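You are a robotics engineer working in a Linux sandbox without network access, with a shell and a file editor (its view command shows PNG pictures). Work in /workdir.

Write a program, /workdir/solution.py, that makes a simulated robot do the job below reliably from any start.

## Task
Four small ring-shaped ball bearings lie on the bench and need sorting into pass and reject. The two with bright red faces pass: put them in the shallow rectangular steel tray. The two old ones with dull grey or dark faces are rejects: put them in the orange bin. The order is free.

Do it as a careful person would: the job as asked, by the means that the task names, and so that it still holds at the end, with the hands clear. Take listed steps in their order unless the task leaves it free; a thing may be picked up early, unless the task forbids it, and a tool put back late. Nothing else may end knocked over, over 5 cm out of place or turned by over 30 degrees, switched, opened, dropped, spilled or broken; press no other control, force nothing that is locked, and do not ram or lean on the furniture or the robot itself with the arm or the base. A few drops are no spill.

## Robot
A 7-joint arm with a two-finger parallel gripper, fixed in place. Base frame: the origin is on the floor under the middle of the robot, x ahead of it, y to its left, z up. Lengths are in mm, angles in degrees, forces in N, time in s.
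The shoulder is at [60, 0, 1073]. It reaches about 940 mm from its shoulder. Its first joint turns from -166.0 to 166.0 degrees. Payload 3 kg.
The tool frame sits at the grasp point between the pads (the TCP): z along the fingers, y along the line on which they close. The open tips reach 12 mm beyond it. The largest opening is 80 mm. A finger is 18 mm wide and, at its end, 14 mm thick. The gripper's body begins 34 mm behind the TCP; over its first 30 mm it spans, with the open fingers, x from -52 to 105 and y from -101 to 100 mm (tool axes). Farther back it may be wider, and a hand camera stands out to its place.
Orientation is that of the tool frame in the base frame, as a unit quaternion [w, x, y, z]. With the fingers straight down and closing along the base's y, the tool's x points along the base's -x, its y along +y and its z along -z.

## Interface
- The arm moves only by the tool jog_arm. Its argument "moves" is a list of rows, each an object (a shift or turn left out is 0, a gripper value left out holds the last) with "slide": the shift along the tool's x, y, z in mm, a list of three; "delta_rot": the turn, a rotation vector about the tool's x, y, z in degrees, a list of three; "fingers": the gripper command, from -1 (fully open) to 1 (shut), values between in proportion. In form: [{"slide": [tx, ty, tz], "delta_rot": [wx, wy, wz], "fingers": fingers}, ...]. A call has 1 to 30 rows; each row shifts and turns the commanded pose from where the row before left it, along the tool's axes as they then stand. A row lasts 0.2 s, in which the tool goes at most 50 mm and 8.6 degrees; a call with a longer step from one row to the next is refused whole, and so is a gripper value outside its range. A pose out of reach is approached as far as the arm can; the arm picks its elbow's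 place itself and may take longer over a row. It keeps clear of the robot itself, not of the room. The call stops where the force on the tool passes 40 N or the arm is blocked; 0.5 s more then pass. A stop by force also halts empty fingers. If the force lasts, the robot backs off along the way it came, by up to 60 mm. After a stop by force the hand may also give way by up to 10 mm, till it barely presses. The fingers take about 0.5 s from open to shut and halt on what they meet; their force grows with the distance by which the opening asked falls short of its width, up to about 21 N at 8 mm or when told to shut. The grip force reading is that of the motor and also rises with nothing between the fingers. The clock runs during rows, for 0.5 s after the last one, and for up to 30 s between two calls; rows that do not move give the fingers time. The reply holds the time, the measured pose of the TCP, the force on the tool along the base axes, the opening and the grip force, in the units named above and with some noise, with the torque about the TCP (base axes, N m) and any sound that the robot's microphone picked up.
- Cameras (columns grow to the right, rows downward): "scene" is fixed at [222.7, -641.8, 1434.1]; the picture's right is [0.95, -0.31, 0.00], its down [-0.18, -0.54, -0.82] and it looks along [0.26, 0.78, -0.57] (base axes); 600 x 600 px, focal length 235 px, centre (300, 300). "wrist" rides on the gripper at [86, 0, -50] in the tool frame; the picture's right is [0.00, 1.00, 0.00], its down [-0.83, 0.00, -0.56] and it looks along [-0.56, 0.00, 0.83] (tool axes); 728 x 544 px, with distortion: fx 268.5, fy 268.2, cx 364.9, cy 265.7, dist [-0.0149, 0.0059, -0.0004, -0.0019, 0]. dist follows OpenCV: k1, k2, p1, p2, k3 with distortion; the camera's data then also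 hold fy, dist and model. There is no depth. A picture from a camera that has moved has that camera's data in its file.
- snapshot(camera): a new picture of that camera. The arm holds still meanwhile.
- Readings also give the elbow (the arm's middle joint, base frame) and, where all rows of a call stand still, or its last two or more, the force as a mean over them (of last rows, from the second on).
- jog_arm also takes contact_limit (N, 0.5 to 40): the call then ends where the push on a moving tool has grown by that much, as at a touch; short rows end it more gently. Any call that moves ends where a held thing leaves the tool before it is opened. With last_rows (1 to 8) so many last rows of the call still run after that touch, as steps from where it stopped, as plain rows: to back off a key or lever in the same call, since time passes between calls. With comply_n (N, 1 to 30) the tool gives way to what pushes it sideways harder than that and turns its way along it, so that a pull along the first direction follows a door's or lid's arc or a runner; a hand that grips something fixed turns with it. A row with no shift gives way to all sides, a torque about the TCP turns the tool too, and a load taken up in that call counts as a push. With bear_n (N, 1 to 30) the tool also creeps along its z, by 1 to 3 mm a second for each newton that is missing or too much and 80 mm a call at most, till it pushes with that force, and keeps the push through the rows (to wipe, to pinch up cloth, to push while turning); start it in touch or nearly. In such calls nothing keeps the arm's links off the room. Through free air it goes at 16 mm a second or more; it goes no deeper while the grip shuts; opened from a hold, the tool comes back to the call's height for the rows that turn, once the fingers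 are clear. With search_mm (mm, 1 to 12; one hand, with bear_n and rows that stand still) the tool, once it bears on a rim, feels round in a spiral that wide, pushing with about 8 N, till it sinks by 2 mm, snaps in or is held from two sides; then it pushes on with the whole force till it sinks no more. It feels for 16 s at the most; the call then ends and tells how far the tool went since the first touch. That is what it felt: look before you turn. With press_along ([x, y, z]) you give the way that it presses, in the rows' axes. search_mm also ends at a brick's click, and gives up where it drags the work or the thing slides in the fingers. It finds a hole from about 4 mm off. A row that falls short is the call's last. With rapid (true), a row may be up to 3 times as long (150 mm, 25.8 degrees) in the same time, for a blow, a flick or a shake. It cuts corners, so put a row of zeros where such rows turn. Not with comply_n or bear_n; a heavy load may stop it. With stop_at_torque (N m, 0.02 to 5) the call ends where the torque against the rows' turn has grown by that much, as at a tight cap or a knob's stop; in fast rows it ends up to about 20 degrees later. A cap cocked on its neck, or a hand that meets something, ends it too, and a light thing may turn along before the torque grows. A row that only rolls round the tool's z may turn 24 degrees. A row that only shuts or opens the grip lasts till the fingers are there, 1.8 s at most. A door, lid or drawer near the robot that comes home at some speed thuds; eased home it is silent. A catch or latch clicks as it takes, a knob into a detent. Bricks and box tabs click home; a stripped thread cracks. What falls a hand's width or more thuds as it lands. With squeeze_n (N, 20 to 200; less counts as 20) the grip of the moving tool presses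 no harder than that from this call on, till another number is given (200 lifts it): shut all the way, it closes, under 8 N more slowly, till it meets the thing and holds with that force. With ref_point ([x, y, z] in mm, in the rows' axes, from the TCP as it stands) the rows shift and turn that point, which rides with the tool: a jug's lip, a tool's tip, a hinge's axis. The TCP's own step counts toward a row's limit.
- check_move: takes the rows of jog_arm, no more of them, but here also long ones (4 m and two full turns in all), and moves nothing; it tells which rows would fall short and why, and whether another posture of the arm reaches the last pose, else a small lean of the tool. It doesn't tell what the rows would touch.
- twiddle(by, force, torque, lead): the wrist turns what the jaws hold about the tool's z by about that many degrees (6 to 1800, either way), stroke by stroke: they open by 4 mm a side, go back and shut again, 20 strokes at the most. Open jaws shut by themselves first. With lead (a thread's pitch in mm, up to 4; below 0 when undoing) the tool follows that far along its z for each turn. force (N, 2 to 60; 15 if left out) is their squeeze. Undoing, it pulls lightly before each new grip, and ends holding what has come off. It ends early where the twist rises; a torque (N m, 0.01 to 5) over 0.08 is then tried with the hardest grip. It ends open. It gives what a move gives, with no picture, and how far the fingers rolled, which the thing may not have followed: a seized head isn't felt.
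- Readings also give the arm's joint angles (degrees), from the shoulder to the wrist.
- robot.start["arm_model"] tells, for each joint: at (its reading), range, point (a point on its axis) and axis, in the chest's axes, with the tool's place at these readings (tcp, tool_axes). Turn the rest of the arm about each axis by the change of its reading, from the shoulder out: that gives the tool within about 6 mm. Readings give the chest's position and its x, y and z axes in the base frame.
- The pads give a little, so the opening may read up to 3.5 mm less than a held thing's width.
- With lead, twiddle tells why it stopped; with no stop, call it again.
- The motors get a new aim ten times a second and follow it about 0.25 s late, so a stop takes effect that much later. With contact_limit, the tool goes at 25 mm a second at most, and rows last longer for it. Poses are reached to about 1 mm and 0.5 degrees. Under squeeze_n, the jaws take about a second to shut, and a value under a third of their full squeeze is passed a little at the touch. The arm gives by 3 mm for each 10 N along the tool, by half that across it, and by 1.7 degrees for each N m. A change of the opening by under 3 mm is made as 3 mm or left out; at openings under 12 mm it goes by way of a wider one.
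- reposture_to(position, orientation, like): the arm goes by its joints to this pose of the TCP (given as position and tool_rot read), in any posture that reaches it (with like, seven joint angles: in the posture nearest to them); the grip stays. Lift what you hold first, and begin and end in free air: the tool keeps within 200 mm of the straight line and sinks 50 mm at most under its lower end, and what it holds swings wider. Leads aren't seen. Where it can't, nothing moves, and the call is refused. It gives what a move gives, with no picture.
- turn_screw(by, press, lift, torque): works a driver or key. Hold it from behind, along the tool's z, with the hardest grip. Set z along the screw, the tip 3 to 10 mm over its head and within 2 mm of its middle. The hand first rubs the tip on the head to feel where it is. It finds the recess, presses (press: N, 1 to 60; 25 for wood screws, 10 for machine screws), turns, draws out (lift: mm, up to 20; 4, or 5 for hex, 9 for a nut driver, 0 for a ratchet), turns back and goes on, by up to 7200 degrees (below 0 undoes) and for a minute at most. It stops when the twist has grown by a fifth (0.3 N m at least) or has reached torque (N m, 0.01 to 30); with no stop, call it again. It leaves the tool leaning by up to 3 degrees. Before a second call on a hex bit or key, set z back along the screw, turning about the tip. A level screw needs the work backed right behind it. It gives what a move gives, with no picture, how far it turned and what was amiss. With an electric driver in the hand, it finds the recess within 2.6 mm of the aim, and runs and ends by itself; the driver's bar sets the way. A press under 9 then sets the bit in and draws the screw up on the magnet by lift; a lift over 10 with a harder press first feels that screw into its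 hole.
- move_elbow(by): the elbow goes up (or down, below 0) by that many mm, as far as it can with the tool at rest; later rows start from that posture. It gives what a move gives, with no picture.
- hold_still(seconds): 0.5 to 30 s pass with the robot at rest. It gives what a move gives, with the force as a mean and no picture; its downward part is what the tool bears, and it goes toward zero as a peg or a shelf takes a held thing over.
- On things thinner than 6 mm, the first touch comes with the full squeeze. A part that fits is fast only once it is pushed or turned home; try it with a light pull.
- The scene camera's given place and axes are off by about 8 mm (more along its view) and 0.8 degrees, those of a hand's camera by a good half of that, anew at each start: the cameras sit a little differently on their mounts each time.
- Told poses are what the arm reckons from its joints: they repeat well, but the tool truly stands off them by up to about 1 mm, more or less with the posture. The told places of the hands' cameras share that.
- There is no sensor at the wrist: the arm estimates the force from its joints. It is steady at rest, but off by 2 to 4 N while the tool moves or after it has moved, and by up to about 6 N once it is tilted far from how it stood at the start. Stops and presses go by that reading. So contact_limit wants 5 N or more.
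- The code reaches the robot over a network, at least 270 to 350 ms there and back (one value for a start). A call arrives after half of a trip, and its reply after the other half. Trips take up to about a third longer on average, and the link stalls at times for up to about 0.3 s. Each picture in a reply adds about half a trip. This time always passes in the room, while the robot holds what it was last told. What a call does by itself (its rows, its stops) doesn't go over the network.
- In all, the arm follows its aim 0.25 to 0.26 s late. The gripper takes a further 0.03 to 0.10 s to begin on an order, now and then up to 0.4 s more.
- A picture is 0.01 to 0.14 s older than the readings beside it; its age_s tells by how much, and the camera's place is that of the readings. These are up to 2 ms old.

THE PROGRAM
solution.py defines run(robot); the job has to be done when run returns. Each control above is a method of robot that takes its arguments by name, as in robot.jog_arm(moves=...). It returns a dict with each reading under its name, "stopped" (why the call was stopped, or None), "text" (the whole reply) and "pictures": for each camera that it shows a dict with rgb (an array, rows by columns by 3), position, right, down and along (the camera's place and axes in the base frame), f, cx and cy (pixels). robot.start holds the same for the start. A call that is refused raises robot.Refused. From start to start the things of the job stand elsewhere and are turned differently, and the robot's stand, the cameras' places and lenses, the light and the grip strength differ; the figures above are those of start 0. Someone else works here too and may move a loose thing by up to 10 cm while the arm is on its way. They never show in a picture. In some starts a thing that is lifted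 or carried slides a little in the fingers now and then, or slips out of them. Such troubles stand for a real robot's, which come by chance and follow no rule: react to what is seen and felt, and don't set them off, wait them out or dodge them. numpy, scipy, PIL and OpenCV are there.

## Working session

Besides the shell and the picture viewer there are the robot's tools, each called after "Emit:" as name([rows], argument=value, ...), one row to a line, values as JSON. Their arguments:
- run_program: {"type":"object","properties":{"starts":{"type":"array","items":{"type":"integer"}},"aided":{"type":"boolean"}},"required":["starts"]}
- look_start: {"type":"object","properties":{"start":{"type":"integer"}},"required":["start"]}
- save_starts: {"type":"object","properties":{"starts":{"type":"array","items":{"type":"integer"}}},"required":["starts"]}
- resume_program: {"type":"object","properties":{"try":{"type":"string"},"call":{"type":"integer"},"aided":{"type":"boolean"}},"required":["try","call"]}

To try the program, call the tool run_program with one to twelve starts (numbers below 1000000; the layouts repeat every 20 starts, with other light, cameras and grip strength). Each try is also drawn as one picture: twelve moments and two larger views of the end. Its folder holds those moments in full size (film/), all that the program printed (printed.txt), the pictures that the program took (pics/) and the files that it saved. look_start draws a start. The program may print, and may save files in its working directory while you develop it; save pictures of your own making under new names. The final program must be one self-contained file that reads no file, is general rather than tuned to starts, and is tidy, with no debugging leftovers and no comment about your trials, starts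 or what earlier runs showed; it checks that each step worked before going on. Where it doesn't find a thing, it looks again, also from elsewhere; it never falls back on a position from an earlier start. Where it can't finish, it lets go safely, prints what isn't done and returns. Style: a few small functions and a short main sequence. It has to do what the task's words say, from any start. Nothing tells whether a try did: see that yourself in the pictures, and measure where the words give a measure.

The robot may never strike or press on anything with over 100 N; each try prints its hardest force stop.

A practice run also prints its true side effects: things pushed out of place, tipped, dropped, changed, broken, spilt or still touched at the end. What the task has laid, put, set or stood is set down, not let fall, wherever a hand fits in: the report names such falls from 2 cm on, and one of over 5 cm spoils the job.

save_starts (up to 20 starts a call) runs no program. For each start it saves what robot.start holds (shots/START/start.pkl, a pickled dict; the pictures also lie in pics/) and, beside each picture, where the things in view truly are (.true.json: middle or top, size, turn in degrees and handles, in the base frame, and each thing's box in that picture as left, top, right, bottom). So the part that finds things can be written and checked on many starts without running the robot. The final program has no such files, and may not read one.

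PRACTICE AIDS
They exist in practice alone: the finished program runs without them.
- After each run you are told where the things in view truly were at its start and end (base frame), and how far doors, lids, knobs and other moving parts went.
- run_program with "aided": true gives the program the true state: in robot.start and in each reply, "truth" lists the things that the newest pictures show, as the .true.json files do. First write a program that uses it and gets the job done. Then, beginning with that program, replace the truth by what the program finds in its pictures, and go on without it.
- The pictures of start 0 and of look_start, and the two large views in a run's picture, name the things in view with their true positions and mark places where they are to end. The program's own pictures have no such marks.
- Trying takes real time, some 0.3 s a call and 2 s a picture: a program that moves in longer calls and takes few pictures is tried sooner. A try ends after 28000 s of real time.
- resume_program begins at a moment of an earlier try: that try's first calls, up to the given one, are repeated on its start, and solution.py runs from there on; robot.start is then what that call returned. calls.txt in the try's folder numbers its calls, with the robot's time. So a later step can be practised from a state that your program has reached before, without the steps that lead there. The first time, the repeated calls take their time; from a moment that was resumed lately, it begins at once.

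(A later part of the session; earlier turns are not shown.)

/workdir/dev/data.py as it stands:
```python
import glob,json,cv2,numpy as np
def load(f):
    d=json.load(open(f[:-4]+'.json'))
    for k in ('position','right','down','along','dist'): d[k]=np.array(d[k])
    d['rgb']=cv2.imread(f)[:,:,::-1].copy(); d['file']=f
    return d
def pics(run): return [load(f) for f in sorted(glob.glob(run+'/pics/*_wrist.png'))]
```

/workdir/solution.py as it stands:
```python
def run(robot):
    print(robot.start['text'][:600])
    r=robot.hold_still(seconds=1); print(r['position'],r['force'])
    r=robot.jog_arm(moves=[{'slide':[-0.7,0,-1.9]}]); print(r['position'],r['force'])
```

Emit:
resume_program(try="009_start12", call=109, aided=true)

```text
start 12: the program ran to its end; ended at 199 s after 2 calls; force stops 0; side effects: none; picture: runs/010_start12/film.png
truly, at the start (base frame, mm): red-sealed bearing middle [720.0, 158.0, 886.0], turned -83.0 degrees; steel parts tray middle [699.0, 556.0, 891.0], turned -8.0 degrees; red-sealed bearing middle [647.0, 402.0, 886.0], turned -140.0 degrees; old bearing middle [680.0, 320.0, 887.0], turned -90.0 degrees; orange parts bin middle [632.0, 26.0, 915.0], turned -46.0 degrees; old bearing middle [530.0, 186.0, 887.0], turned 94.0 degrees
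truly, at the end (base frame, mm): steel parts tray middle [699.0, 556.0, 891.0], turned -8.0 degrees; red-sealed bearing middle [647.0, 402.0, 886.0], turned -140.0 degrees; orange parts bin middle [632.0, 26.0, 915.0], turned -46.0 degrees; old bearing middle [656.0, 3.0, 890.0], turned -5.0 degrees; upper middle drawer middle [641.0, 577.0, 736.0], slid to 0.0 (shut 0.0, open 320.0); fitted regulator middle [841.0, 500.0, 1022.0], turned -90.0 degrees; clean alternator middle [870.0, 500.0, 956.0], turned -90.0 degrees; pulley-up alternator middle [865.0, 280.0, 956.0], turned -70.0 degrees; bright rotor middle [863.0, 140.0, 929.0], turned -90.0 degrees; lower middle drawer middle [641.0, 577.0, 592.0], slid to 0.0 (shut 0.0, open 320.0); wire brush middle [1002.0, 441.0, 903.0], turned -88.0 degrees; upper right drawer middle [641.0, 52.0, 736.0], slid to 0.0 (shut 0.0, open 320.0)
truly, parts that move: upper right drawer slides from 0 (shut) to 320 (open) mm: 0 at the start, 0 to 0 on the way, 0 at the end; vice jaw slides from 0 (shut) to 90 (open) mm: 30 at the start, 30 to 30 on the way, 30 at the end; vice handle turns from 0 (shut) to 6480 (open) degrees: 2160 at the start, 2160 to 2160 on the way, 2160 at the end; charger switch turns from -12 (shut) to 12 (open) degrees: -12 at the start, -12 to -12 on the way, -12 at the end; lamp switch turns from -12 (shut) to 12 (open) degrees: 12 at the start, 12 to 12 on the way, 12 at the end; upper middle drawer slides from 0 (shut) to 320 (open) mm: 0 at the start, 0 to 0 on the way, 0 at the end; lower right drawer slides from 0 (shut) to 320 (open) mm: 0 at the start, 0 to 0 on the way, 0 at the end; lower middle drawer slides from 0 (shut) to 320 (open) mm: 0 at the start, 0 to 0 on the way, 0 at the end
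time_s: 195.9
position: [644.8, 402.2, 894.2]
tool_rot: [0.164, -0.29, 0.942, 0.05]
force: [-16.4, -8.0, 21.2]
wrist_torque: [-1.02, -0.5, -0.56]
width: 60.0
finger_force: 0.0
joint angles: [44.0, 33.5, -9.7, 105.4, 11.9, 22.2, -7.6]
elbow: [243.9, 157.9, 1292.0]
joints allow a turn about the tool's z of: [150.0, -240.0]
chest position: [0.0, -0.1, 1073.0]
chest axes: [[1.0, 0.0, 0.0], [0.0, 1.0, 0.0], [0.0, 0.0, 1.0]]
stopped in row 7: the force on the tool changed by as much as was asked; the commanded pose now lies on the row's line, as far along as the tool got
[644.8, 402.1, 894.2] [-1.8, 0.4, 2.4]
[645.0, 401.9, 896.3] [-1.5, 0.2, 1.9]
```

```bash
cd /workdir && cat dev/sol.py
```

```text
"""Sorts four ball bearings: the red ones into the steel tray, the old ones into the orange bin.

Lengths are in mm, angles in degrees. Places on the bench are complex numbers, x + iy.
"""
from collections import namedtuple
from itertools import combinations, product

import cv2
import numpy as np
from scipy.ndimage import map_coordinates
from scipy.optimize import least_squares, minimize
from scipy.spatial.transform import Rotation

Pose = namedtuple('Pose', 'xy z yaw lean')  # of the TCP; a lean below 0 lowers the camera's side
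Bearing = namedtuple('Bearing', 'xy diameter home')
Box = namedtuple('Box', 'xy yaw size')
Load = namedtuple('Load', 'bearing grasp centre')  # a held bearing; its centre is in the tool frame

BOX_SIZES = {'tray': (150, 100, 22), 'bin': (170, 100, 70)}
BOX_FLOOR, BEARING_HEIGHT = 3.0, 13.5
GRASP_PLAY, RELEASE_PLAY = 14, 6  # by how much the fingers open wider than a bearing
TIP_GAP = {'tray': 2, 'bin': 5}  # under the fingertips; a bearing held higher hangs deeper into the bin
SHOULDER, SHOULDER_Z = 60 + 0j, 1073
CAMERA, GAZE = np.array([86, 0, -50]), 18  # the camera's place, and its clearest line of sight off the tool's z
MARGINS = (2, 4, 6, 10, 14)  # by which obstacles are widened
HAND = [  # blocks (x, y, z ranges) in the tool frame: body, motor, camera, its bracket, wrist
    ((-20, 20), (-102, 102), (-50, -34)), ((-27, 27), (-102, 102), (-70, -50)),
    ((-33, 33), (-102, 102), (-148, -70)), ((-52, -30), (-15, 15), (-80, -43)),
    ((88, 96), (-14, 14), (-81, -49)), ((72, 107), (-14, 14), (-81, -58)),
    ((30, 78), (-14, 14), (-95, -68)), ((-45, 45), (-45, 45), (-160, -108))]
FINGER = [(15, (0, 12)), (20, (-8, 0)), (27, (-34, -8))]  # thickness over a range of z


# ---------------------------------------------------------------- geometry and motion

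def turn(angle):
    return np.exp(1j * np.radians(angle))


def xyz(xy, z):
    return np.stack(np.broadcast_arrays(np.real(xy), np.imag(xy), z), -1).astype(float)


def flat(points):
    return points[..., 0] + 1j * points[..., 1]


def azimuth(xy):
    return np.angle(xy - SHOULDER, deg=True)


def axes(yaw, lean):
    return Rotation.from_euler('ZY', [yaw, 180 + lean], degrees=True).as_matrix()


def grid(*ranges, step):
    lines = [np.linspace(low, high, int(np.ceil((high - low) / step)) + 1) for low, high in ranges]
    return np.stack(np.meshgrid(*lines), -1).reshape(-1, len(ranges))


def disc(radius):
    return (np.linspace(0, radius, 14)[:, None] * turn(np.arange(0, 360, 5))).ravel()


def inside(xy, box, margin=0):
    local = (xy - box.xy) / turn(box.yaw)
    return (abs(local.real) < box.size[0] / 2 + margin) & (abs(local.imag) < box.size[1] / 2 + margin)


def in_reach(pose):
    """Whether the arm's wrist, 207 mm behind the TCP and 88 mm off its axis, is near enough."""
    pointing = axes(pose.yaw, pose.lean)[:, 2]
    span = xyz(pose.xy - SHOULDER, pose.z - SHOULDER_Z) - 207 * pointing
    across = np.linalg.norm(np.cross(span, pointing), axis=-1)
    return np.hypot(span @ pointing, across - 88) < 708


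def route(start, goal, step=28):
    """Poses on an arc round the shoulder, drawn in where they would be out of reach."""
    a, b = (np.array([abs(p.xy - SHOULDER), azimuth(p.xy), p.z, p.yaw, p.lean]) for p in (start, goal))
    length = np.linalg.norm((b - a)[:3] * [1, np.radians(max(a[0], b[0])), 1])
    poses = []
    for radius, angle, *rest in np.linspace(a, b, int(max(length / step, np.linalg.norm((b - a)[3:]) / 7)) + 2):
        tries = Pose(SHOULDER + (radius - np.arange(300)) * turn(angle), *rest)
        poses.append(tries._replace(xy=tries.xy[in_reach(tries).argmax()]))
    return poses[1:]


class Arm:
    def __init__(self, robot):
        self.robot, self.state, self.fingers = robot, robot.start, -1.0

    @property
    def frame(self):
        return np.array(self.state['position']), Rotation.from_quat(np.roll(self.state['tool_rot'], -1)).as_matrix()

    @property
    def pose(self):
        position, R = self.frame
        twist = np.degrees(np.arctan2(-R[0, 1], R[1, 1])) - azimuth(flat(position))
        yaw = azimuth(flat(position)) + (twist + 135) % 360 - 135
        return Pose(flat(position), position[2], yaw, np.degrees(np.arcsin(R[2, 0])))

    @property
    def holding(self):
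        return self.fingers == 1 and self.state['width'] > 20

    def move(self, goal, step=28, **options):
        """Goes to the pose; False if the robot stopped on the way."""
        (position, R), rows = self.frame, []
        for pose in route(self.pose, goal, step):
            next_position, next_R = xyz(pose.xy, pose.z), axes(pose.yaw, pose.lean)
            rows.append({'slide': (R.T @ (next_position - position)).tolist(), 'fingers': self.fingers,
                         'delta_rot': Rotation.from_matrix(R.T @ next_R).as_rotvec(degrees=True).tolist()})
            position, R = next_position, next_R
        for first in range(0, len(rows), 30):
            self.state = self.robot.jog_arm(moves=rows[first:first + 30], **options)
            if self.state['stopped']:
                return False
        return True

    def rise(self, by):
        return self.move(self.pose._replace(z=self.pose.z + by))

    def feel_down(self, pose):
        """Lowers the hand until it touches, which is expected at this pose; how much higher it came to rest."""
        if self.move(pose._replace(z=pose.z + 12), step=5, contact_limit=9):
            self.move(pose._replace(z=pose.z - 8), step=2.5, contact_limit=6)
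        return self.pose.z - pose.z

    def grip(self, opening):
        self.fingers = float(np.clip(1 - opening / 40, -1, 1))
        self.state = self.robot.jog_arm(moves=[{'fingers': self.fingers}])

    def picture(self):
        return self.robot.snapshot(camera='wrist')['pictures']['wrist']


# ---------------------------------------------------------------- vision

class View:
    """A picture of the hand's camera; mount is that camera's shift and turn from its told place."""

    def __init__(self, picture, mount=np.zeros(6)):
        self.K = np.array([[picture['f'], 0, picture['cx']], [0, picture['fy'], picture['cy']], [0, 0, 1]])
        self.rgb = cv2.undistort(picture['rgb'], self.K, np.array(picture['dist']))
        self.told = np.array(picture['position']), np.c_[picture['right'], picture['down'], picture['along']]
        self.remount(mount)

    def remount(self, mount):
        place, R = self.told
        self.place, self.R = place + R @ mount[:3], R @ Rotation.from_rotvec(mount[3:], degrees=True).as_matrix()

    def project(self, xy, z):
        ray = (xyz(xy, z) - self.place) @ self.R @ self.K.T
        return flat(ray) / np.maximum(ray[..., 2], 1e-3)

    def rays(self, pixels):
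        return xyz(pixels, 1) @ np.linalg.inv(self.K).T @ self.R.T

    def on_plane(self, pixels, z):
        rays = self.rays(pixels)
        return flat(self.place) + flat(rays) * (z - self.place[2]) / rays[..., 2]

    def sight(self, points):
        """Where points fall in a coarse depth image (outside it: on its last row or column), and how far they are."""
        pixel = np.floor(xyz(self.project(flat(points), points[:, 2]), 0) / 3).clip(-1, [244, 165, 0]).astype(int)
        return (pixel[:, 1], pixel[:, 0]), np.linalg.norm(points - self.place, axis=1)

    def covers(self, xy, z):
        """Whether these places are near and in the part of the picture that the hand leaves free."""
        pixel = self.project(xy, z)
        near = np.linalg.norm(xyz(xy, z) - self.place, axis=-1) < 470
        return near & (abs(pixel.real - 364) < 360) & (abs(pixel.imag - 168) < 164)

    def from_above(self, centre, z, half, step=1.0):
        """The plane at height z as seen from straight above, and the place of each of its pixels."""
        line = np.arange(-half, half + step, step)
        places = centre + line + 1j * line[:, None]
        pixels = self.project(places, z).astype(np.complex64)
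        return cv2.remap(self.rgb.astype(np.float32), pixels.real, pixels.imag, cv2.INTER_LINEAR), places


def stereo(left, right):
    """Points in space from two views that lie side by side."""
    base = right.place - left.place
    x = base / np.linalg.norm(base)
    y = np.cross(left.R[:, 2], x)
    y /= np.linalg.norm(y)
    R, K = np.c_[x, y, np.cross(x, y)], left.K
    pair = [cv2.warpPerspective(view.rgb, K @ R.T @ view.R @ np.linalg.inv(K), (728, 490)) for view in (left, right)]
    matcher = cv2.StereoSGBM_create(0, 96, 5, P1=200, P2=1600, disp12MaxDiff=1, uniquenessRatio=12,
                                    speckleWindowSize=120, speckleRange=1, mode=cv2.STEREO_SGBM_MODE_HH)
    disparity = matcher.compute(*(cv2.cvtColor(image, cv2.COLOR_RGB2GRAY) for image in pair)) / 16
    row, column = np.nonzero(disparity > 10)
    depth = K[0, 0] * np.linalg.norm(base) / disparity[row, column]
    return left.place + xyz(column + 1j * row, 1) @ np.linalg.inv(K).T @ R.T * depth[:, None]


def commonest(heights, low, high):
    counts, edges = np.histogram(heights, np.arange(low, high, 4))
    return np.median(heights[abs(heights - edges[counts.argmax()] - 2) < 8])


def calibrate(views, centre, level):
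    """The camera's mount and the bench's height that make the bench's marks agree between the views."""
    def marks(view):
        rgb, places = view.from_above(centre, level, 300)
        grey = np.log(rgb.mean(2) + 20)
        return np.tanh(15 * (cv2.GaussianBlur(grey, (0, 0), 1) - cv2.GaussianBlur(grey, (0, 0), 5))), places

    ties = []
    for (a, (marks_a, places)), (b, (marks_b, _)) in combinations([(view, marks(view)) for view in views], 2):
        shared = cv2.erode(np.uint8(a.covers(places, level) & b.covers(places, level)), np.ones((51, 51)))
        pairs = np.empty((0, 2))
        for i, j in product(range(60, 541, 24), repeat=2):
            if shared[i, j]:
                patch, area = marks_a[i - 25:i + 26, j - 25:j + 26], marks_b[i - 60:i + 61, j - 60:j + 61]
                _, match, _, (dx, dy) = cv2.minMaxLoc(cv2.matchTemplate(area, patch, cv2.TM_CCOEFF_NORMED))
                if match > 0.6:
                    pairs = np.vstack([pairs, [places[i, j], places[i + dy - 35, j + dx - 35]]])
        ties.append((a, a.project(pairs[:, 0], level), b, b.project(pairs[:, 1], level)))

    def misfit(unknowns):
        for view in views:
            view.remount(unknowns[:6])
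        return np.concatenate([b.project(a.on_plane(in_a, unknowns[6]), unknowns[6]) - in_b for a, in_a, b, in_b in ties])

    def weighted(unknowns):
        gaps = weights * misfit(unknowns)
        return np.r_[gaps.real, gaps.imag, unknowns[:3] / 4, unknowns[3:6] / 0.4]

    unknowns = np.r_[np.zeros(6), level]
    for tolerance in (16, 8, 4, 2, 2, 1.5, 1.5, 1.5):
        weights = 0.5 / (1 + abs(misfit(unknowns) / tolerance) ** 2)
        unknowns = least_squares(weighted, unknowns).x
    return unknowns[:6], unknowns[6]


def edge_field(rgb):
    """Per pixel, the direction across its edge with the angle doubled, about 1 long where the edge is clear."""
    image = np.log(rgb + 20)
    slope = cv2.Sobel(image, -1, 1, 0) + 1j * cv2.Sobel(image, -1, 0, 1)
    return (slope ** 2).mean(2) / ((abs(slope) ** 2).mean(2) + 0.05)


def agreement(field, template):
    return sum(cv2.filter2D(part(field), -1, part(template), borderType=0) for part in (np.real, np.imag))


def climb(score, start):
    simplex = np.vstack([start, start + 1.5 * np.eye(len(start))])
    return minimize(lambda p: -score(p), start, method='Nelder-Mead', options={'initial_simplex': simplex, 'xatol': 0.1}).x


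def fit_bearing(view, xy, z):
    """The bearing near xy, known by a bright outer ring round an even face; None if it is something else."""
    rgb, _ = view.from_above(xy, z, 36, 0.5)
    green = np.log(rgb[..., 1] + 20)

    def unroll(image, shift):  # rows are directions, columns half millimetres of radius
        return cv2.warpPolar(image, (60, 48), tuple(72 + 2 * shift), 60, cv2.INTER_LINEAR)

    shift = climb(lambda s: (np.diff(unroll(green, s))[:, 12:].clip(-0.06, 0.06).mean(0) ** 2).sum(), np.zeros(2))
    rings = unroll(green, shift)
    face, ridge = rings[:, 26:32], 2 * rings[:, 34:52] - rings[:, 28:46] - rings[:, 40:58]
    outer = np.median(ridge, 0).argmax()
    if np.percentile(ridge[:, outer], 25) - np.median(abs(face - np.median(face, 0))) < 0.12:
        return None
    red, other, _ = np.median(unroll(rgb, shift)[:, 26:32], (0, 1))
    return Bearing(xy + flat(shift), 38.5 + outer, 'tray' if red > 1.5 * other else 'bin')


def find_bearings(view, centre, level):
    z = level + BEARING_HEIGHT
    rgb, places = view.from_above(centre, z, 350)
    offset = np.arange(-27, 28) + 1j * np.arange(-27, 28)[:, None] + 1e-6
    rings = offset ** 2 / abs(offset) ** 3 * (abs(abs(offset) - 16) < 11)
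    votes = agreement(edge_field(rgb), rings / abs(rings).sum())
    peaks = places[(votes > 0.3) & (votes == cv2.dilate(votes, np.ones((35, 35))))]
    return [bearing for xy in peaks[view.covers(peaks, z)] if (bearing := fit_bearing(view, xy, z))]


def rim(size, yaw):
    """Points along the four sides of a box's rim, and for each side the value of its edge field."""
    a, b, along = size[0] / 2 - 1, size[1] / 2 - 1, np.linspace(-0.9, 0.9, 60)
    sides = np.array([a + 1j * b * along, -a + 1j * b * along, a * along + 1j * b, a * along - 1j * b])
    return sides * turn(yaw), np.array([[1], [1], [-1], [-1]]) * turn(2 * yaw)


def find_box(view, centre, level, name):
    """The tray or the bin, known by its colour and all four sides of its rim; None if it isn't in view."""
    size = BOX_SIZES[name]
    z = level + size[2]
    rgb, places = view.from_above(centre, z, 350, 2)
    orange = cv2.blur(np.float32((rgb[..., 0] > 1.5 * rgb[..., 1]) & (rgb[..., 1] > 1.3 * rgb[..., 2])), (35, 35))
    field, allowed, guesses = edge_field(rgb), view.covers(places, z) & ((orange > 0.5) == (name == 'bin')), []
    for yaw in range(0, 180, 3):
        (sides, edges), template = rim(size, yaw), np.zeros((101, 101), complex)
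        np.add.at(template, (np.int32(sides.imag / 2 + 50.5), np.int32(sides.real / 2 + 50.5)), edges)
        votes = agreement(field, template) * allowed
        guesses.append((votes.max(), yaw, votes.argmax()))
    _, yaw, index = max(guesses)
    xy = places.flat[index]
    field = edge_field(view.from_above(xy, z, 110)[0])
    field = cv2.GaussianBlur(field.real, (0, 0), 1) + 1j * cv2.GaussianBlur(field.imag, (0, 0), 1)

    def support(fit):
        sides, edges = rim(size, fit[2])
        return (map_coordinates(field, [sides.imag + fit[1] + 110, sides.real + fit[0] + 110], order=1) / edges).real.mean(1)

    fit = climb(lambda fit: support(fit).mean(), np.array([0.0, 0.0, yaw]))
    if allowed.flat[index] and support(fit).mean() > 0.68 and support(fit).min() > 0.4:
        return Box(xy + flat(fit), fit[2], size)
    return None


# ---------------------------------------------------------------- the hand among obstacles
< truncated lines 320-329 >
...ingers + [finger * [1, -1, 1] for finger in fingers]
    if load:
        face = xyz(disc(load.bearing.diameter / 2), -BEARING_HEIGHT / 2)
        parts.append(load.centre + face @ axes(0, load.grasp.lean))
    points = np.vstack(parts) @ axes(0, lean).T
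    points = points[points[:, 2].argsort()]
    _, lowest = np.unique(np.round(flat(points) / 3), return_index=True)
    return flat(points[lowest]), points[lowest, 2]


def resting_height(heights, xy, yaw, shape):
    """The TCP's height at which a hand of this shape, lowered at xy, would meet the height map."""
    rows, columns = cell(np.asarray(xy)[..., None] + shape[0] * turn(yaw))
    return (heights[..., rows, columns] - shape[1]).max(-1)


def crowding(offset, diameter, with_fingers=False):
    """The cost of setting a bearing down at this offset (fingers along y) from another."""
    gap = abs(offset) - diameter
    if with_fingers:
        from_fingers = np.hypot((abs(offset.imag) - diameter / 2 - 22).clip(0), (abs(offset.real) - 10).clip(0))
        gap = np.minimum(gap, from_fingers - diameter / 2)
    return np.interp(gap, [-20, 0, 4, 10], [25, 10, 3, 0]) * (1 + 1.5 * with_fingers)


def cheapest(options, spot_cost=0):
    poses, cost = min(options, key=lambda option: (option[1] + spot_cost).min())
    best = (cost + spot_cost).argmin()
    return poses._replace(xy=poses.xy[best], z=poses.z[best])


class Bench:
    """What is known about the bench and the things on it, and the ways of finding out."""

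    def __init__(self, arm):
        self.arm, self.load, self.boxes, self.bearings, self.blocked = arm, None, {}, [], []
        self.mount, self.clutter, self.scans, self.surface = np.zeros(6), np.empty((0, 3)), [], set()
        views = self.view_pair()
        points = stereo(*views)
        points = points[abs(abs(flat(points) - SHOULDER) - 550) < 200]
        self.level = commonest(points[:, 2], 500, SHOULDER_Z)
        self.note_shapes(*views)
        self.middle = flat(np.median(points[abs(points[:, 2] - self.level) < 10], 0))
        views, heading = [], azimuth(self.middle)
        for aside, distance, twist, lean in ((-90, 360, -70, 20), (-60, 310, -20, -25), (60, 270, 20, 10), (90, 360, 80, 20)):
            self.aim(self.middle + 1j * aside * turn(heading), 0, distance, heading + twist, lean)
            views.append(View(arm.picture()))
        self.mount, self.level = calibrate(views, self.middle, self.level)
        self.clutter, self.scans = np.empty((0, 3)), []
        for view in views:
            self.note_things(view)

    def heights(self, without=None):
        """Height maps of everything known, one for each margin."""
        points = [self.clutter]
        for box in self.boxes.values():
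            area = flat(grid((-100, 100), (-60, 60), step=1)) * turn(box.yaw) + box.xy
            area = area[inside(area, box)]
            points.append(xyz(area, self.level + np.where(inside(area, box, -2.5), BOX_FLOOR, box.size[2])))
        for bearing in set(self.bearings) - {without}:
            points.append(xyz(bearing.xy + disc(bearing.diameter / 2), self.floor(bearing.xy) + BEARING_HEIGHT))
        points, top = np.vstack(points), np.full((1201, 1201), self.level, np.float32)
        np.maximum.at(top, cell(flat(points)), points[:, 2])
        return np.array([cv2.dilate(top, cv2.getStructuringElement(cv2.MORPH_ELLIPSE, (m + 1, m + 1))) for m in MARGINS])

    def floor(self, xy):
        return self.level + BOX_FLOOR * any(inside(xy, box) for box in self.boxes.values())

    def travel(self, goal):
        """Goes to the goal, or above it, just high enough to clear everything on the way."""
        arm, heights = self.arm, self.heights()[-1]
        load, start = self.load if arm.holding else None, arm.pose
        safe = max(resting_height(heights, pose.xy, pose.yaw, underside(arm.state['width'], pose.lean, load))
                   for pose in route(start, goal)) + 25
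        return (start.z > safe or arm.rise(safe - start.z)) and arm.move(goal._replace(z=max(goal.z, safe)))

    def aim(self, xy, height, distance, yaw, lean):
        """Points the camera at a place from this distance, leaning outward further if the reach asks for it."""
        for lean in np.arange(lean, min(lean, -30) - 1, -3):
            camera = axes(yaw, lean) @ CAMERA + distance * axes(yaw, lean - GAZE)[:, 2]
            pose = Pose(xy - flat(camera), self.level + height - camera[2], yaw, lean)
            if in_reach(pose):
                break
        return self.travel(pose)

    def view_pair(self):
        pose, left = self.arm.pose, View(self.arm.picture(), self.mount)
        self.arm.move(pose._replace(xy=pose.xy + 35j * turn(pose.yaw)))
        return [left, View(self.arm.picture(), self.mount)]

    def sees(self, view, xy, heights):
        """Whether a bearing at xy would show whole in the view."""
        edge = xyz(np.asarray(xy)[..., None] + 26 * turn(np.arange(0, 360, 60)), self.level + BEARING_HEIGHT)
        sight = edge + np.linspace(0.08, 0.8, 90).reshape(-1, *[1] * edge.ndim) * (view.place - edge)
        return (view.covers(flat(edge), edge[..., 2]) & (heights[cell(flat(sight))] < sight[..., 2]).all(0)).all(-1)

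    def note_things(self, view):
        centre = view.on_plane(364 + 170j, self.level)
        for name in BOX_SIZES:
            if box := find_box(view, centre, self.level, name):
                self.boxes[name] = box
        found, heights = find_bearings(view, centre, self.level), self.heights()[0]
        self.bearings = found + [old for old in self.bearings if not self.sees(view, old.xy, heights)
                                 and all(abs(old.xy - new.xy) > 30 for new in found)]

    def note_shapes(self, left, right):
        """Adds a stereo scan. Clutter is what stands on the bench, is no bearing or box, and most scans agree on."""
        points = stereo(left, right) - left.place
        drop = self.level - left.place[2]
        points = left.place + points * drop / commonest(points[:, 2], drop - 30, drop + 30)
        squares, counts = np.unique(50 * np.round(flat(points[abs(points[:, 2] - self.level) < 8]) / 50), return_counts=True)
        self.surface.update(squares[(counts > 40) & (abs(abs(squares - SHOULDER) - 630) < 290)])
        depth, (index, distance) = np.full((166, 245), np.inf), left.sight(points)
        np.minimum.at(depth, index, distance)
        depth[-1] = depth[:, -1] = np.inf
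        self.scans.append((left, depth))
        points = points[(distance < 450) & (points[:, 2] > self.level + 16)]
        _, cube, counts = np.unique(np.round(points / 6), axis=0, return_inverse=True, return_counts=True)
        points = np.vstack([self.clutter, points[counts[cube] > 4][::3]])
        for box in self.boxes.values():
            points = points[~inside(flat(points), box, 14) | (points[:, 2] > self.level + box.size[2] + 25)]
        for bearing in self.bearings:
            points = points[(abs(flat(points) - bearing.xy) > bearing.diameter / 2 + 14) | (points[:, 2] > self.level + 35)]
        votes = np.zeros(len(points))
        for view, depth in self.scans:
            index, distance = view.sight(points)
            beyond = depth[index] - distance
            trust = np.isfinite(beyond) * np.where(index[0] < 110, 1, 0.5)  # less beside the fingers
            votes += trust * np.select([beyond > 12, beyond > -12], [-1, 1])
        self.clutter = points[votes >= 1]

    def glance(self, xy, height, yaw, lean):
        """A close look for the exact places of things."""
        self.aim(xy, height, 165, yaw, lean)
        self.note_things(View(self.arm.picture(), self.mount))

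    def inspect(self, xy, twist=0):
        """A look from high above for things and for the shapes round them."""
        self.aim(xy, 0, 320, azimuth(xy) + twist, GAZE - 6)
        left, right = self.view_pair()
        self.note_things(left)
        self.note_shapes(left, right)
        return left

    def missing(self):
        homes = [bearing.home for bearing in self.bearings] + [self.load.bearing.home for _ in range(self.arm.holding)]
        return [name for name in BOX_SIZES if name not in self.boxes or homes.count(name) < 2]

    def search(self, near):
        """Looks over the bench, outward from near and then again from another side, until nothing is missing."""
        for twist in (0, 70):
            done = set()
            while self.missing() and self.surface - done:
                left = np.array(list(self.surface - done))
                target = left[((abs(left - left[:, None]) < 150).sum(1) - abs(left - near) / 10).argmax()]
                view, left = self.inspect(target, twist), np.array(list(self.surface))
                done.update([target], left[view.covers(left[:, None] + 70 * turn([0, 90, 180, 270]), self.level).all(1)])

    def still_there(self, bearing):
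        """The bearing as last seen, or None if it has gone from its place."""
        return next((b for b in self.bearings if b.home == bearing.home and abs(b.xy - bearing.xy) < 15), None)

    def unsorted(self):
        return [b for b in self.bearings if b.home in self.boxes and not inside(b.xy, self.boxes[b.home], -10)]

    def options(self, bearing, spots, play, centre, leans, lean_wish):
        """For each turn of the tool, the poses that bring its point centre down on the spots, and their costs."""
        heights, floor = self.heights(without=bearing), self.floor(spots.mean())
        for lean in leans:
            shape = underside(bearing.diameter + play, lean, self.load if self.arm.holding else None)
            for twist in range(-100, 191, 10):
                yaw = azimuth(spots.mean()) + twist
                offset = axes(yaw, lean) @ centre
                xy = spots - flat(offset)
                rest = resting_height(heights, xy, yaw, shape)
                fall = rest[0] + offset[2] - floor - BEARING_HEIGHT / 2
                tightness = [6, 3, 2, 1] @ (rest[1:] - rest[0]).clip(0, 6) / 6
                cost = 1.5 * fall + tightness + 0.3 * abs(lean - lean_wish) + 0.02 * abs(twist)
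                cost += 1000 * ~in_reach(Pose(xy, rest[0] + [[0], [40]], yaw, lean)).all(0)
                for pose in self.blocked:
                    cost += 30 * (abs(xy - pose.xy) < 12) * (abs(yaw - pose.yaw) + 2 * abs(lean - pose.lean) < 35)
                yield Pose(xy, rest[0], yaw, lean), cost

    def plan_grasp(self, bearing):
        """A bearing is best taken at the lean that the reach asks for at its box, so that it lands flat."""
        beyond = self.boxes[bearing.home].xy + 15 * turn(heading := azimuth(self.boxes[bearing.home].xy))
        wish = max([-30] + [lean for lean in range(-25, 1, 5) if in_reach(Pose(beyond, self.level + 60, heading, lean))])
        return cheapest(self.options(bearing, np.array([bearing.xy]), GRASP_PLAY, [0, 0, 5], range(-30, 46, 5), wish))

    def plan_release(self):
        """A bearing goes beside the one that is in its box, or so as to leave a good spot for the next."""
        bearing, grasp, centre = self.load
        box, shallow = self.boxes[bearing.home], bearing.home == 'tray'
        a, b = (np.array(box.size[:2]) - bearing.diameter) / 2 - 5
        spots = box.xy + flat(grid((-a, a), (-b, b), step=4)) * turn(box.yaw)
        leans = {grasp.lean, 0, -10, -20, -30} if shallow else {0}
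        options = list(self.options(bearing, spots, RELEASE_PLAY, centre, leans, grasp.lean))
        if others := [other for other in self.bearings if inside(other.xy, box)]:
            return cheapest(options, sum(crowding(spots - other.xy, (bearing.diameter + other.diameter) / 2) for other in others))
        return cheapest(options, np.min([(cost + crowding((spots - spots[:, None]) / turn(pose.yaw), bearing.diameter, shallow)).min(1)
                                         for pose, cost in options], 0))


# ---------------------------------------------------------------- the job

def pick(arm, bench, bearing):
    """Takes a bearing; whether it is in the hand afterwards."""
    bench.inspect(bearing.xy)
    if not (bearing := bench.still_there(bearing)):
        return False
    pose = bench.plan_grasp(bearing)
    bench.glance(bearing.xy, BEARING_HEIGHT, pose.yaw, pose.lean)
    if not (bearing := bench.still_there(bearing)):
        return False
    pose = bench.plan_grasp(bearing)
    tips = np.abs(axes(0, pose.lean)[2]) @ [9, 0, 12]
    pose = pose._replace(z=bench.floor(bearing.xy) + tips)
    arm.grip(bearing.diameter + GRASP_PLAY)
    if not (bench.travel(pose) and -7 < arm.feel_down(pose) < 5):
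        bench.blocked.append(pose)
        return False
    pose = pose._replace(z=arm.pose.z + TIP_GAP[bearing.home])
    arm.move(pose)
    arm.grip(0)
    if abs(arm.state['width'] - bearing.diameter) > 5:
        arm.grip(bearing.diameter + GRASP_PLAY)
        return False
    centre = xyz(bearing.xy - pose.xy, BEARING_HEIGHT / 2 - tips - TIP_GAP[bearing.home]) @ axes(pose.yaw, pose.lean)
    bench.bearings.remove(bearing)
    bench.load = Load(bearing._replace(diameter=arm.state['width'] + 1), pose, centre)
    return True


def let_go(arm, bench):
    arm.grip(bench.load.bearing.diameter + RELEASE_PLAY)
    arm.rise(40)


def place(arm, bench):
    """Sets the held bearing down in its box, or keeps hold of it if the box or the spot isn't as expected."""
    home = bench.load.bearing.home
    box = bench.boxes[home]
    bench.glance(box.xy, box.size[2], azimuth(box.xy), -20)
    if arm.holding and bench.boxes[home] is box:
        del bench.boxes[home]
        bench.search(box.xy)
    if arm.holding and home in bench.boxes:
        pose = bench.plan_release()
        if bench.travel(pose) and -7 < arm.feel_down(pose) < 11:
            let_go(arm, bench)
        elif arm.holding:
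            bench.blocked.append(pose)


def put_back(arm, bench):
    bench.travel(bench.load.grasp)
    arm.feel_down(bench.load.grasp)
    let_go(arm, bench)


def sort_one(arm, bench):
    """Tries to bring one more bearing to its box, then looks what came of it."""
    bearing = min(bench.unsorted(), key=lambda b: (sum(abs(b.xy - pose.xy) < 15 for pose in bench.blocked), -b.diameter))
    if pick(arm, bench, bearing):
        for _ in range(4):
            if arm.holding and bearing.home in bench.boxes:
                place(arm, bench)
        if arm.holding:
            put_back(arm, bench)
    here = arm.pose.xy
    bench.inspect(next((box.xy for box in bench.boxes.values() if inside(here, box)), here))
    bench.search(here)


def run(robot):
    arm = Arm(robot)
    bench = Bench(arm)
    bench.search(bench.middle)
    for _ in range(16):
        if not bench.unsorted():
            break
        sort_one(arm, bench)
    for name in BOX_SIZES:
        done = sum(b.home == name and inside(b.xy, bench.boxes[name]) for b in bench.bearings) if name in bench.boxes else 0
        print(f'{name}: both bearings are in it' if done >= 2 else f'NOT DONE: {done} of 2 bearings seen in the {name}')
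```

```bash
cd /workdir && cat dev/trace.py && cat dev/mont.py && ls runs | tail -20 && ls dev
```

```text
def _trace():
    import functools, time
    log = open('log.txt', 'w', buffering=1)
    def f(v):
        if isinstance(v, Pose): return 'P(%.0f,%.0f,%.1f tw%.0f l%.0f r%.0f)' % (v.xy.real, v.xy.imag, v.z, v.yaw - azimuth(v.xy), v.lean, abs(v.xy - SHOULDER))
        if isinstance(v, Bearing): return '%s%.0f(%.0f,%.0f)' % (v.home[0], v.diameter, v.xy.real, v.xy.imag)
        if isinstance(v, Box): return 'X%d(%.0f,%.0f,%.0f)' % (v.size[2], v.xy.real, v.xy.imag, v.yaw)
        if isinstance(v, complex): return '(%.0f,%.0f)' % (v.real, v.imag)
        if isinstance(v, float): return '%.1f' % v
        if isinstance(v, (list, tuple)): return ' '.join(f(x) for x in v)
        return str(v) if isinstance(v, (int, str, bool, np.bool_)) else ''
    st = {'n': 0}
    def wrap(owner, name, post=lambda a: '', when=lambda a, r: True):
        fn = getattr(owner, name) if not isinstance(owner, dict) else owner[name]
        def w(*a, **k):
            t = time.process_time(); r = fn(*a, **k)
            if isinstance(a[0], Arm): st['arm'] = a[0]
            if when(a, r): print('%.0f p%d %s %s -> %s %s' % (st['arm'].state['time_s'], st['n'], name, f(a[1:]), f(r), post(a)), file=log)
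            return r
        owner.__setitem__(name, w) if isinstance(owner, dict) else setattr(owner, name, w)
    def count(a, r):
        st['n'] += 1
    wrap(Arm, 'picture', when=count)
    wrap(Arm, 'move', lambda a: f(a[0].pose) + ' ' + str(a[0].state['stopped'])[:70] + str(a[0].state['force']),
         lambda a, r: (not r and a[0].state['stopped'].find('changed by') < 0) or (r and (abs(a[0].pose.xy - a[1].xy) > 12 or abs(a[0].pose.z - a[1].z) > 4)))
    wrap(Arm, 'feel_down', lambda a: f(a[0].pose) + str(a[0].state['force']))
    wrap(Arm, 'grip', lambda a: str(a[0].state['width']), lambda a, r: a[1] == 0)
    things = lambda a: f(a[0].bearings) + ' ' + f(list(a[0].boxes.values()))
    wrap(Bench, '__init__', lambda a: '%.1f %s ' % (a[0].level, np.round(a[0].mount, 1)) + things(a))
    wrap(Bench, 'inspect', things); wrap(Bench, 'glance', things)
    for name in ('pick', 'put_back'): wrap(globals(), name)
_trace()
import sys; sys.path.insert(0,'dev')
from data import *
def mont(P,idx,w=364,cols=4):
    ims=[]
    for i in idx:
        im=cv2.resize(P[i]['rgb'],(w,w*544//728),interpolation=cv2.INTER_AREA); cv2.putText(im,str(i),(3,18),0,.6,(255,255,0),2); ims.append(im)
    ims+=[ims[0]*0]*(-len(ims)%cols)
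    cv2.imwrite('dev/v.png',np.vstack([np.hstack(ims[i:i+cols]) for i in range(0,len(ims),cols)])[:,:,::-1])
if __name__=='__main__':
    P=pics(sys.argv[1]); print(len(P)); mont(P,[int(a) for a in sys.argv[2:]])
003_start11
004_start1
004_start12
004_start16
004_start2
004_start3
004_start5
004_start6
004_start8
005_start16
006_start16
007_start0
007_start6
008_start11
008_start12
008_start6
008_start8
009_start12
009_start6
010_start12
aided1.py
bench_11.pkl
bench_12.pkl
bench_6.pkl
bench_8.pkl
box.py
box_1.pkl
box_6.pkl
boxrep.py
cal.pkl
calt.py
calt2.py
collect.py
data.py
head.py
hm.py
hm2.py
m0.png
m1.png
m2.png
m3.png
m4.png
mont.py
per.py
pl.py
pl2.py
prof.py
rg.py
ring.py
sc.png
showhand.py
sol.py
st.py
trace.py
truth.py
v.png
```

```bash
cd /workdir && sed -n 312,335p dev/sol.py; cat dev/data.py; cat runs/009_start6/log.txt | cut -c1-220; ls runs/009_start6
```

```text
    fit = climb(lambda fit: support(fit).mean(), np.array([0.0, 0.0, yaw]))
    if allowed.flat[index] and support(fit).mean() > 0.68 and support(fit).min() > 0.4:
        return Box(xy + flat(fit), fit[2], size)
    return None


# ---------------------------------------------------------------- the hand among obstacles

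def cell(xy):
    """Index into a height map of 2 mm cells round the robot."""
    return np.int32(np.imag(xy) / 2 + 600.5).clip(0, 1200), np.int32(np.real(xy) / 2 + 600.5).clip(0, 1200)


def underside(opening, lean, load):
    """The lowest points of the hand and its load at yaw 0: places and heights from the TCP."""
    fingers = [grid((-9, 9), (opening / 2, opening / 2 + thickness), z, step=4) for thickness, z in FINGER]
    parts = [grid(*block, step=5) for block in HAND] + fingers + [finger * [1, -1, 1] for finger in fingers]
    if load:
        face = xyz(disc(load.bearing.diameter / 2), -BEARING_HEIGHT / 2)
        parts.append(load.centre + face @ axes(0, load.grasp.lean))
    points = np.vstack(parts) @ axes(0, lean).T
    points = points[points[:, 2].argsort()]
    _, lowest = np.unique(np.round(flat(points) / 3), return_index=True)
    return flat(points[lowest]), points[lowest, 2]
import glob,json,cv2,numpy as np
def load(f):
    d=json.load(open(f[:-4]+'.json'))
    for k in ('position','right','down','along','dist'): d[k]=np.array(d[k])
    d['rgb']=cv2.imread(f)[:,:,::-1].copy(); d['file']=f
    return d
def pics(run): return [load(f) for f in sorted(glob.glob(run+'/pics/*_wrist.png'))]
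18 p6 __init__  ->  881.4 [-3.   0.5 -4.8 -0.4 -0.3 -0. ] t42(174,602) b48(296,702) t46(361,579) b50(307,435) X22(109,765,86)
29 p8 inspect (250,600) 0 ->  b50(307,436) t46(361,578) t42(175,602) b46(296,702) X22(109,765,86)
34 p10 inspect (300,750) 0 ->  b46(296,702) b50(307,436) t46(361,578) t42(175,602) X22(109,767,86)
41 p12 inspect (200,500) 0 ->  b52(307,435) t46(361,578) t40(175,602) b46(296,702) X22(109,767,86)
48 p14 inspect (-0,800) 0 ->  b46(295,702) b52(307,435) t46(361,578) t40(175,602) X22(106,765,86)
53 p16 inspect (0,650) 0 ->  t40(173,602) b46(295,702) b52(307,435) t46(361,578) X22(106,765,86)
60 p18 inspect (150,500) 0 ->  b50(307,436) t46(360,578) t40(174,601) b46(295,702) X22(106,765,86)
66 p20 inspect (350,350) 0 ->  b50(308,435) t46(362,577) t40(175,601) b46(295,702) X22(106,765,86) X70(516,421,96)
72 p22 inspect (308,435) ->  b52(308,435) t46(362,578) t40(176,601) b46(295,702) X22(106,765,86) X70(516,422,96)
76 p23 glance (308,435) 13.5 60.3 0 ->  b50(308,435) t40(176,601) t46(362,578) b46(295,702) X22(106,765,86) X70(516,422,96)
84 p23 feel_down P(308,435,893.4 tw0 l0 r501) -> -0.8 P(308,435,892.6 tw0 l-0 r501)[-1.6, -1.5, 0.0]
87 p23 grip 0 ->  50.6
87 p23 pick  b50(308,435) -> True 
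92 p24 glance (516,422) 70 42.7 -20 ->  t46(363,577) t40(176,601) b46(295,702) X22(106,765,86) X70(516,422,96)
102 p24 feel_down P(519,395,917.4 tw2 l0 r606) -> -1.5 P(519,395,915.9 tw2 l-0 r606)[-0.6, 0.0, 0.0]
109 p26 inspect (516,422) ->  b52(520,397) t46(363,578) t40(176,601) b46(295,702) X22(106,765,86) X70(516,422,96)
116 p28 inspect (295,702) ->  t46(361,579) t40(175,602) b46(296,702) b52(520,397) X22(109,765,86) X70(516,422,96)
121 p29 glance (296,702) 13.5 71.4 0 ->  b46(296,702) t46(361,579) t40(175,602) b52(520,397) X22(109,765,86) X70(516,422,96)
132 p29 feel_down P(296,702,893.4 tw0 l0 r740) -> -0.8 P(296,702,892.6 tw0 l0 r741)[-1.3, 0.9, -0.3]
135 p29 grip 0 ->  45.4
135 p29 pick  b46(295,702) -> True 
141 p30 glance (516,422) 70 42.8 -20 ->  b52(521,398) t46(363,577) t40(175,602) X22(109,765,86) X70(516,422,96)
151 p30 feel_down P(511,451,917.4 tw-2 l0 r638) -> -1.5 P(511,451,915.9 tw-2 l-0 r638)[-0.6, -0.4, -1.0]
159 p32 inspect (516,422) ->  b52(520,397) b48(512,453) t46(363,578) t40(175,602) X22(109,765,86) X70(516,422,96)
166 p34 inspect (363,578) ->  b50(520,396) b46(512,452) t46(362,578) t40(176,601) X22(109,766,86) X70(516,422,96)
171 p35 glance (362,578) 13.5 62.4 0 ->  t46(362,578) b50(520,396) b46(512,452) t40(176,601) X22(109,766,86) X70(516,422,96)
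180 p35 feel_down P(362,578,893.4 tw0 l0 r652) -> -0.8 P(362,578,892.6 tw0 l0 r652)[-1.0, 0.0, -0.2]
183 p35 grip 0 ->  45.2
183 p35 pick  t46(363,578) -> True 
188 p36 glance (109,766) 22 86.3 -20 ->  b50(520,396) b46(512,452) t40(176,601) X22(107,766,86) X70(516,422,96)
201 p36 feel_down P(111,789,898.4 tw-50 l0 r791) -> 0.2 P(111,789,898.6 tw-50 l-0 r791)[-0.4, -0.1, 0.4]
209 p38 inspect (107,766) ->  t46(111,791) b50(520,396) b46(512,452) t40(176,601) X22(108,765,86) X70(516,422,96)
215 p40 inspect (176,601) ->  t42(175,602) t46(111,793) b50(520,396) b46(512,452) X22(108,765,86) X70(516,422,96)
219 p41 glance (175,602) 13.5 79.2 0 ->  t40(174,601) t46(111,793) b50(520,396) b46(512,452) X22(108,765,86) X70(516,422,96)
228 p41 feel_down P(174,601,893.4 tw0 l0 r612) -> -0.8 P(175,601,892.6 tw0 l0 r612)[-1.6, -1.2, -0.5]
231 p41 grip 0 ->  0.0
232 p41 pick  t40(176,601) -> False 
238 p43 inspect (175,601) ->  t42(252,572) t46(111,792) b50(520,396) b46(512,452) X22(108,765,86) X70(516,422,96)
244 p45 inspect (252,572) ->  t40(253,572) t46(110,793) b50(520,396) b46(512,452) X22(109,765,86) X70(516,422,96)
248 p46 glance (253,572) 13.5 71.4 0 ->  t40(253,572) t46(110,793) b50(520,396) b46(512,452) X22(109,765,86) X70(516,422,96)
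257 p46 feel_down P(253,572,893.4 tw0 l0 r603) -> -0.7 P(253,572,892.7 tw0 l-0 r603)[-1.2, 0.2, 0.7]
260 p46 grip 0 ->  39.1
260 p46 pick  t42(252,572) -> True 
264 p47 glance (109,765) 22 86.3 -20 ->  t46(111,792) b50(520,396) b46(512,452) X22(107,766,86) X70(516,422,96)
278 p47 feel_down P(107,736,898.4 tw-40 l0 r737) -> 0.6 P(108,736,899.0 tw-40 l-0 r738)[-0.1, -0.4, 0.4]
285 p49 inspect (107,766) ->  t40(108,738) t46(111,792) b50(520,396) b46(512,452) X22(108,766,86) X70(516,422,96)
calls.txt
film
film.png
log.txt
pics
printed.txt
solution.py
```

```bash
cd /workdir && cat dev/sol.py dev/trace.py > solution.py && python -c "import solution" && rm -f log.txt; echo ok
```

```text
ok
```

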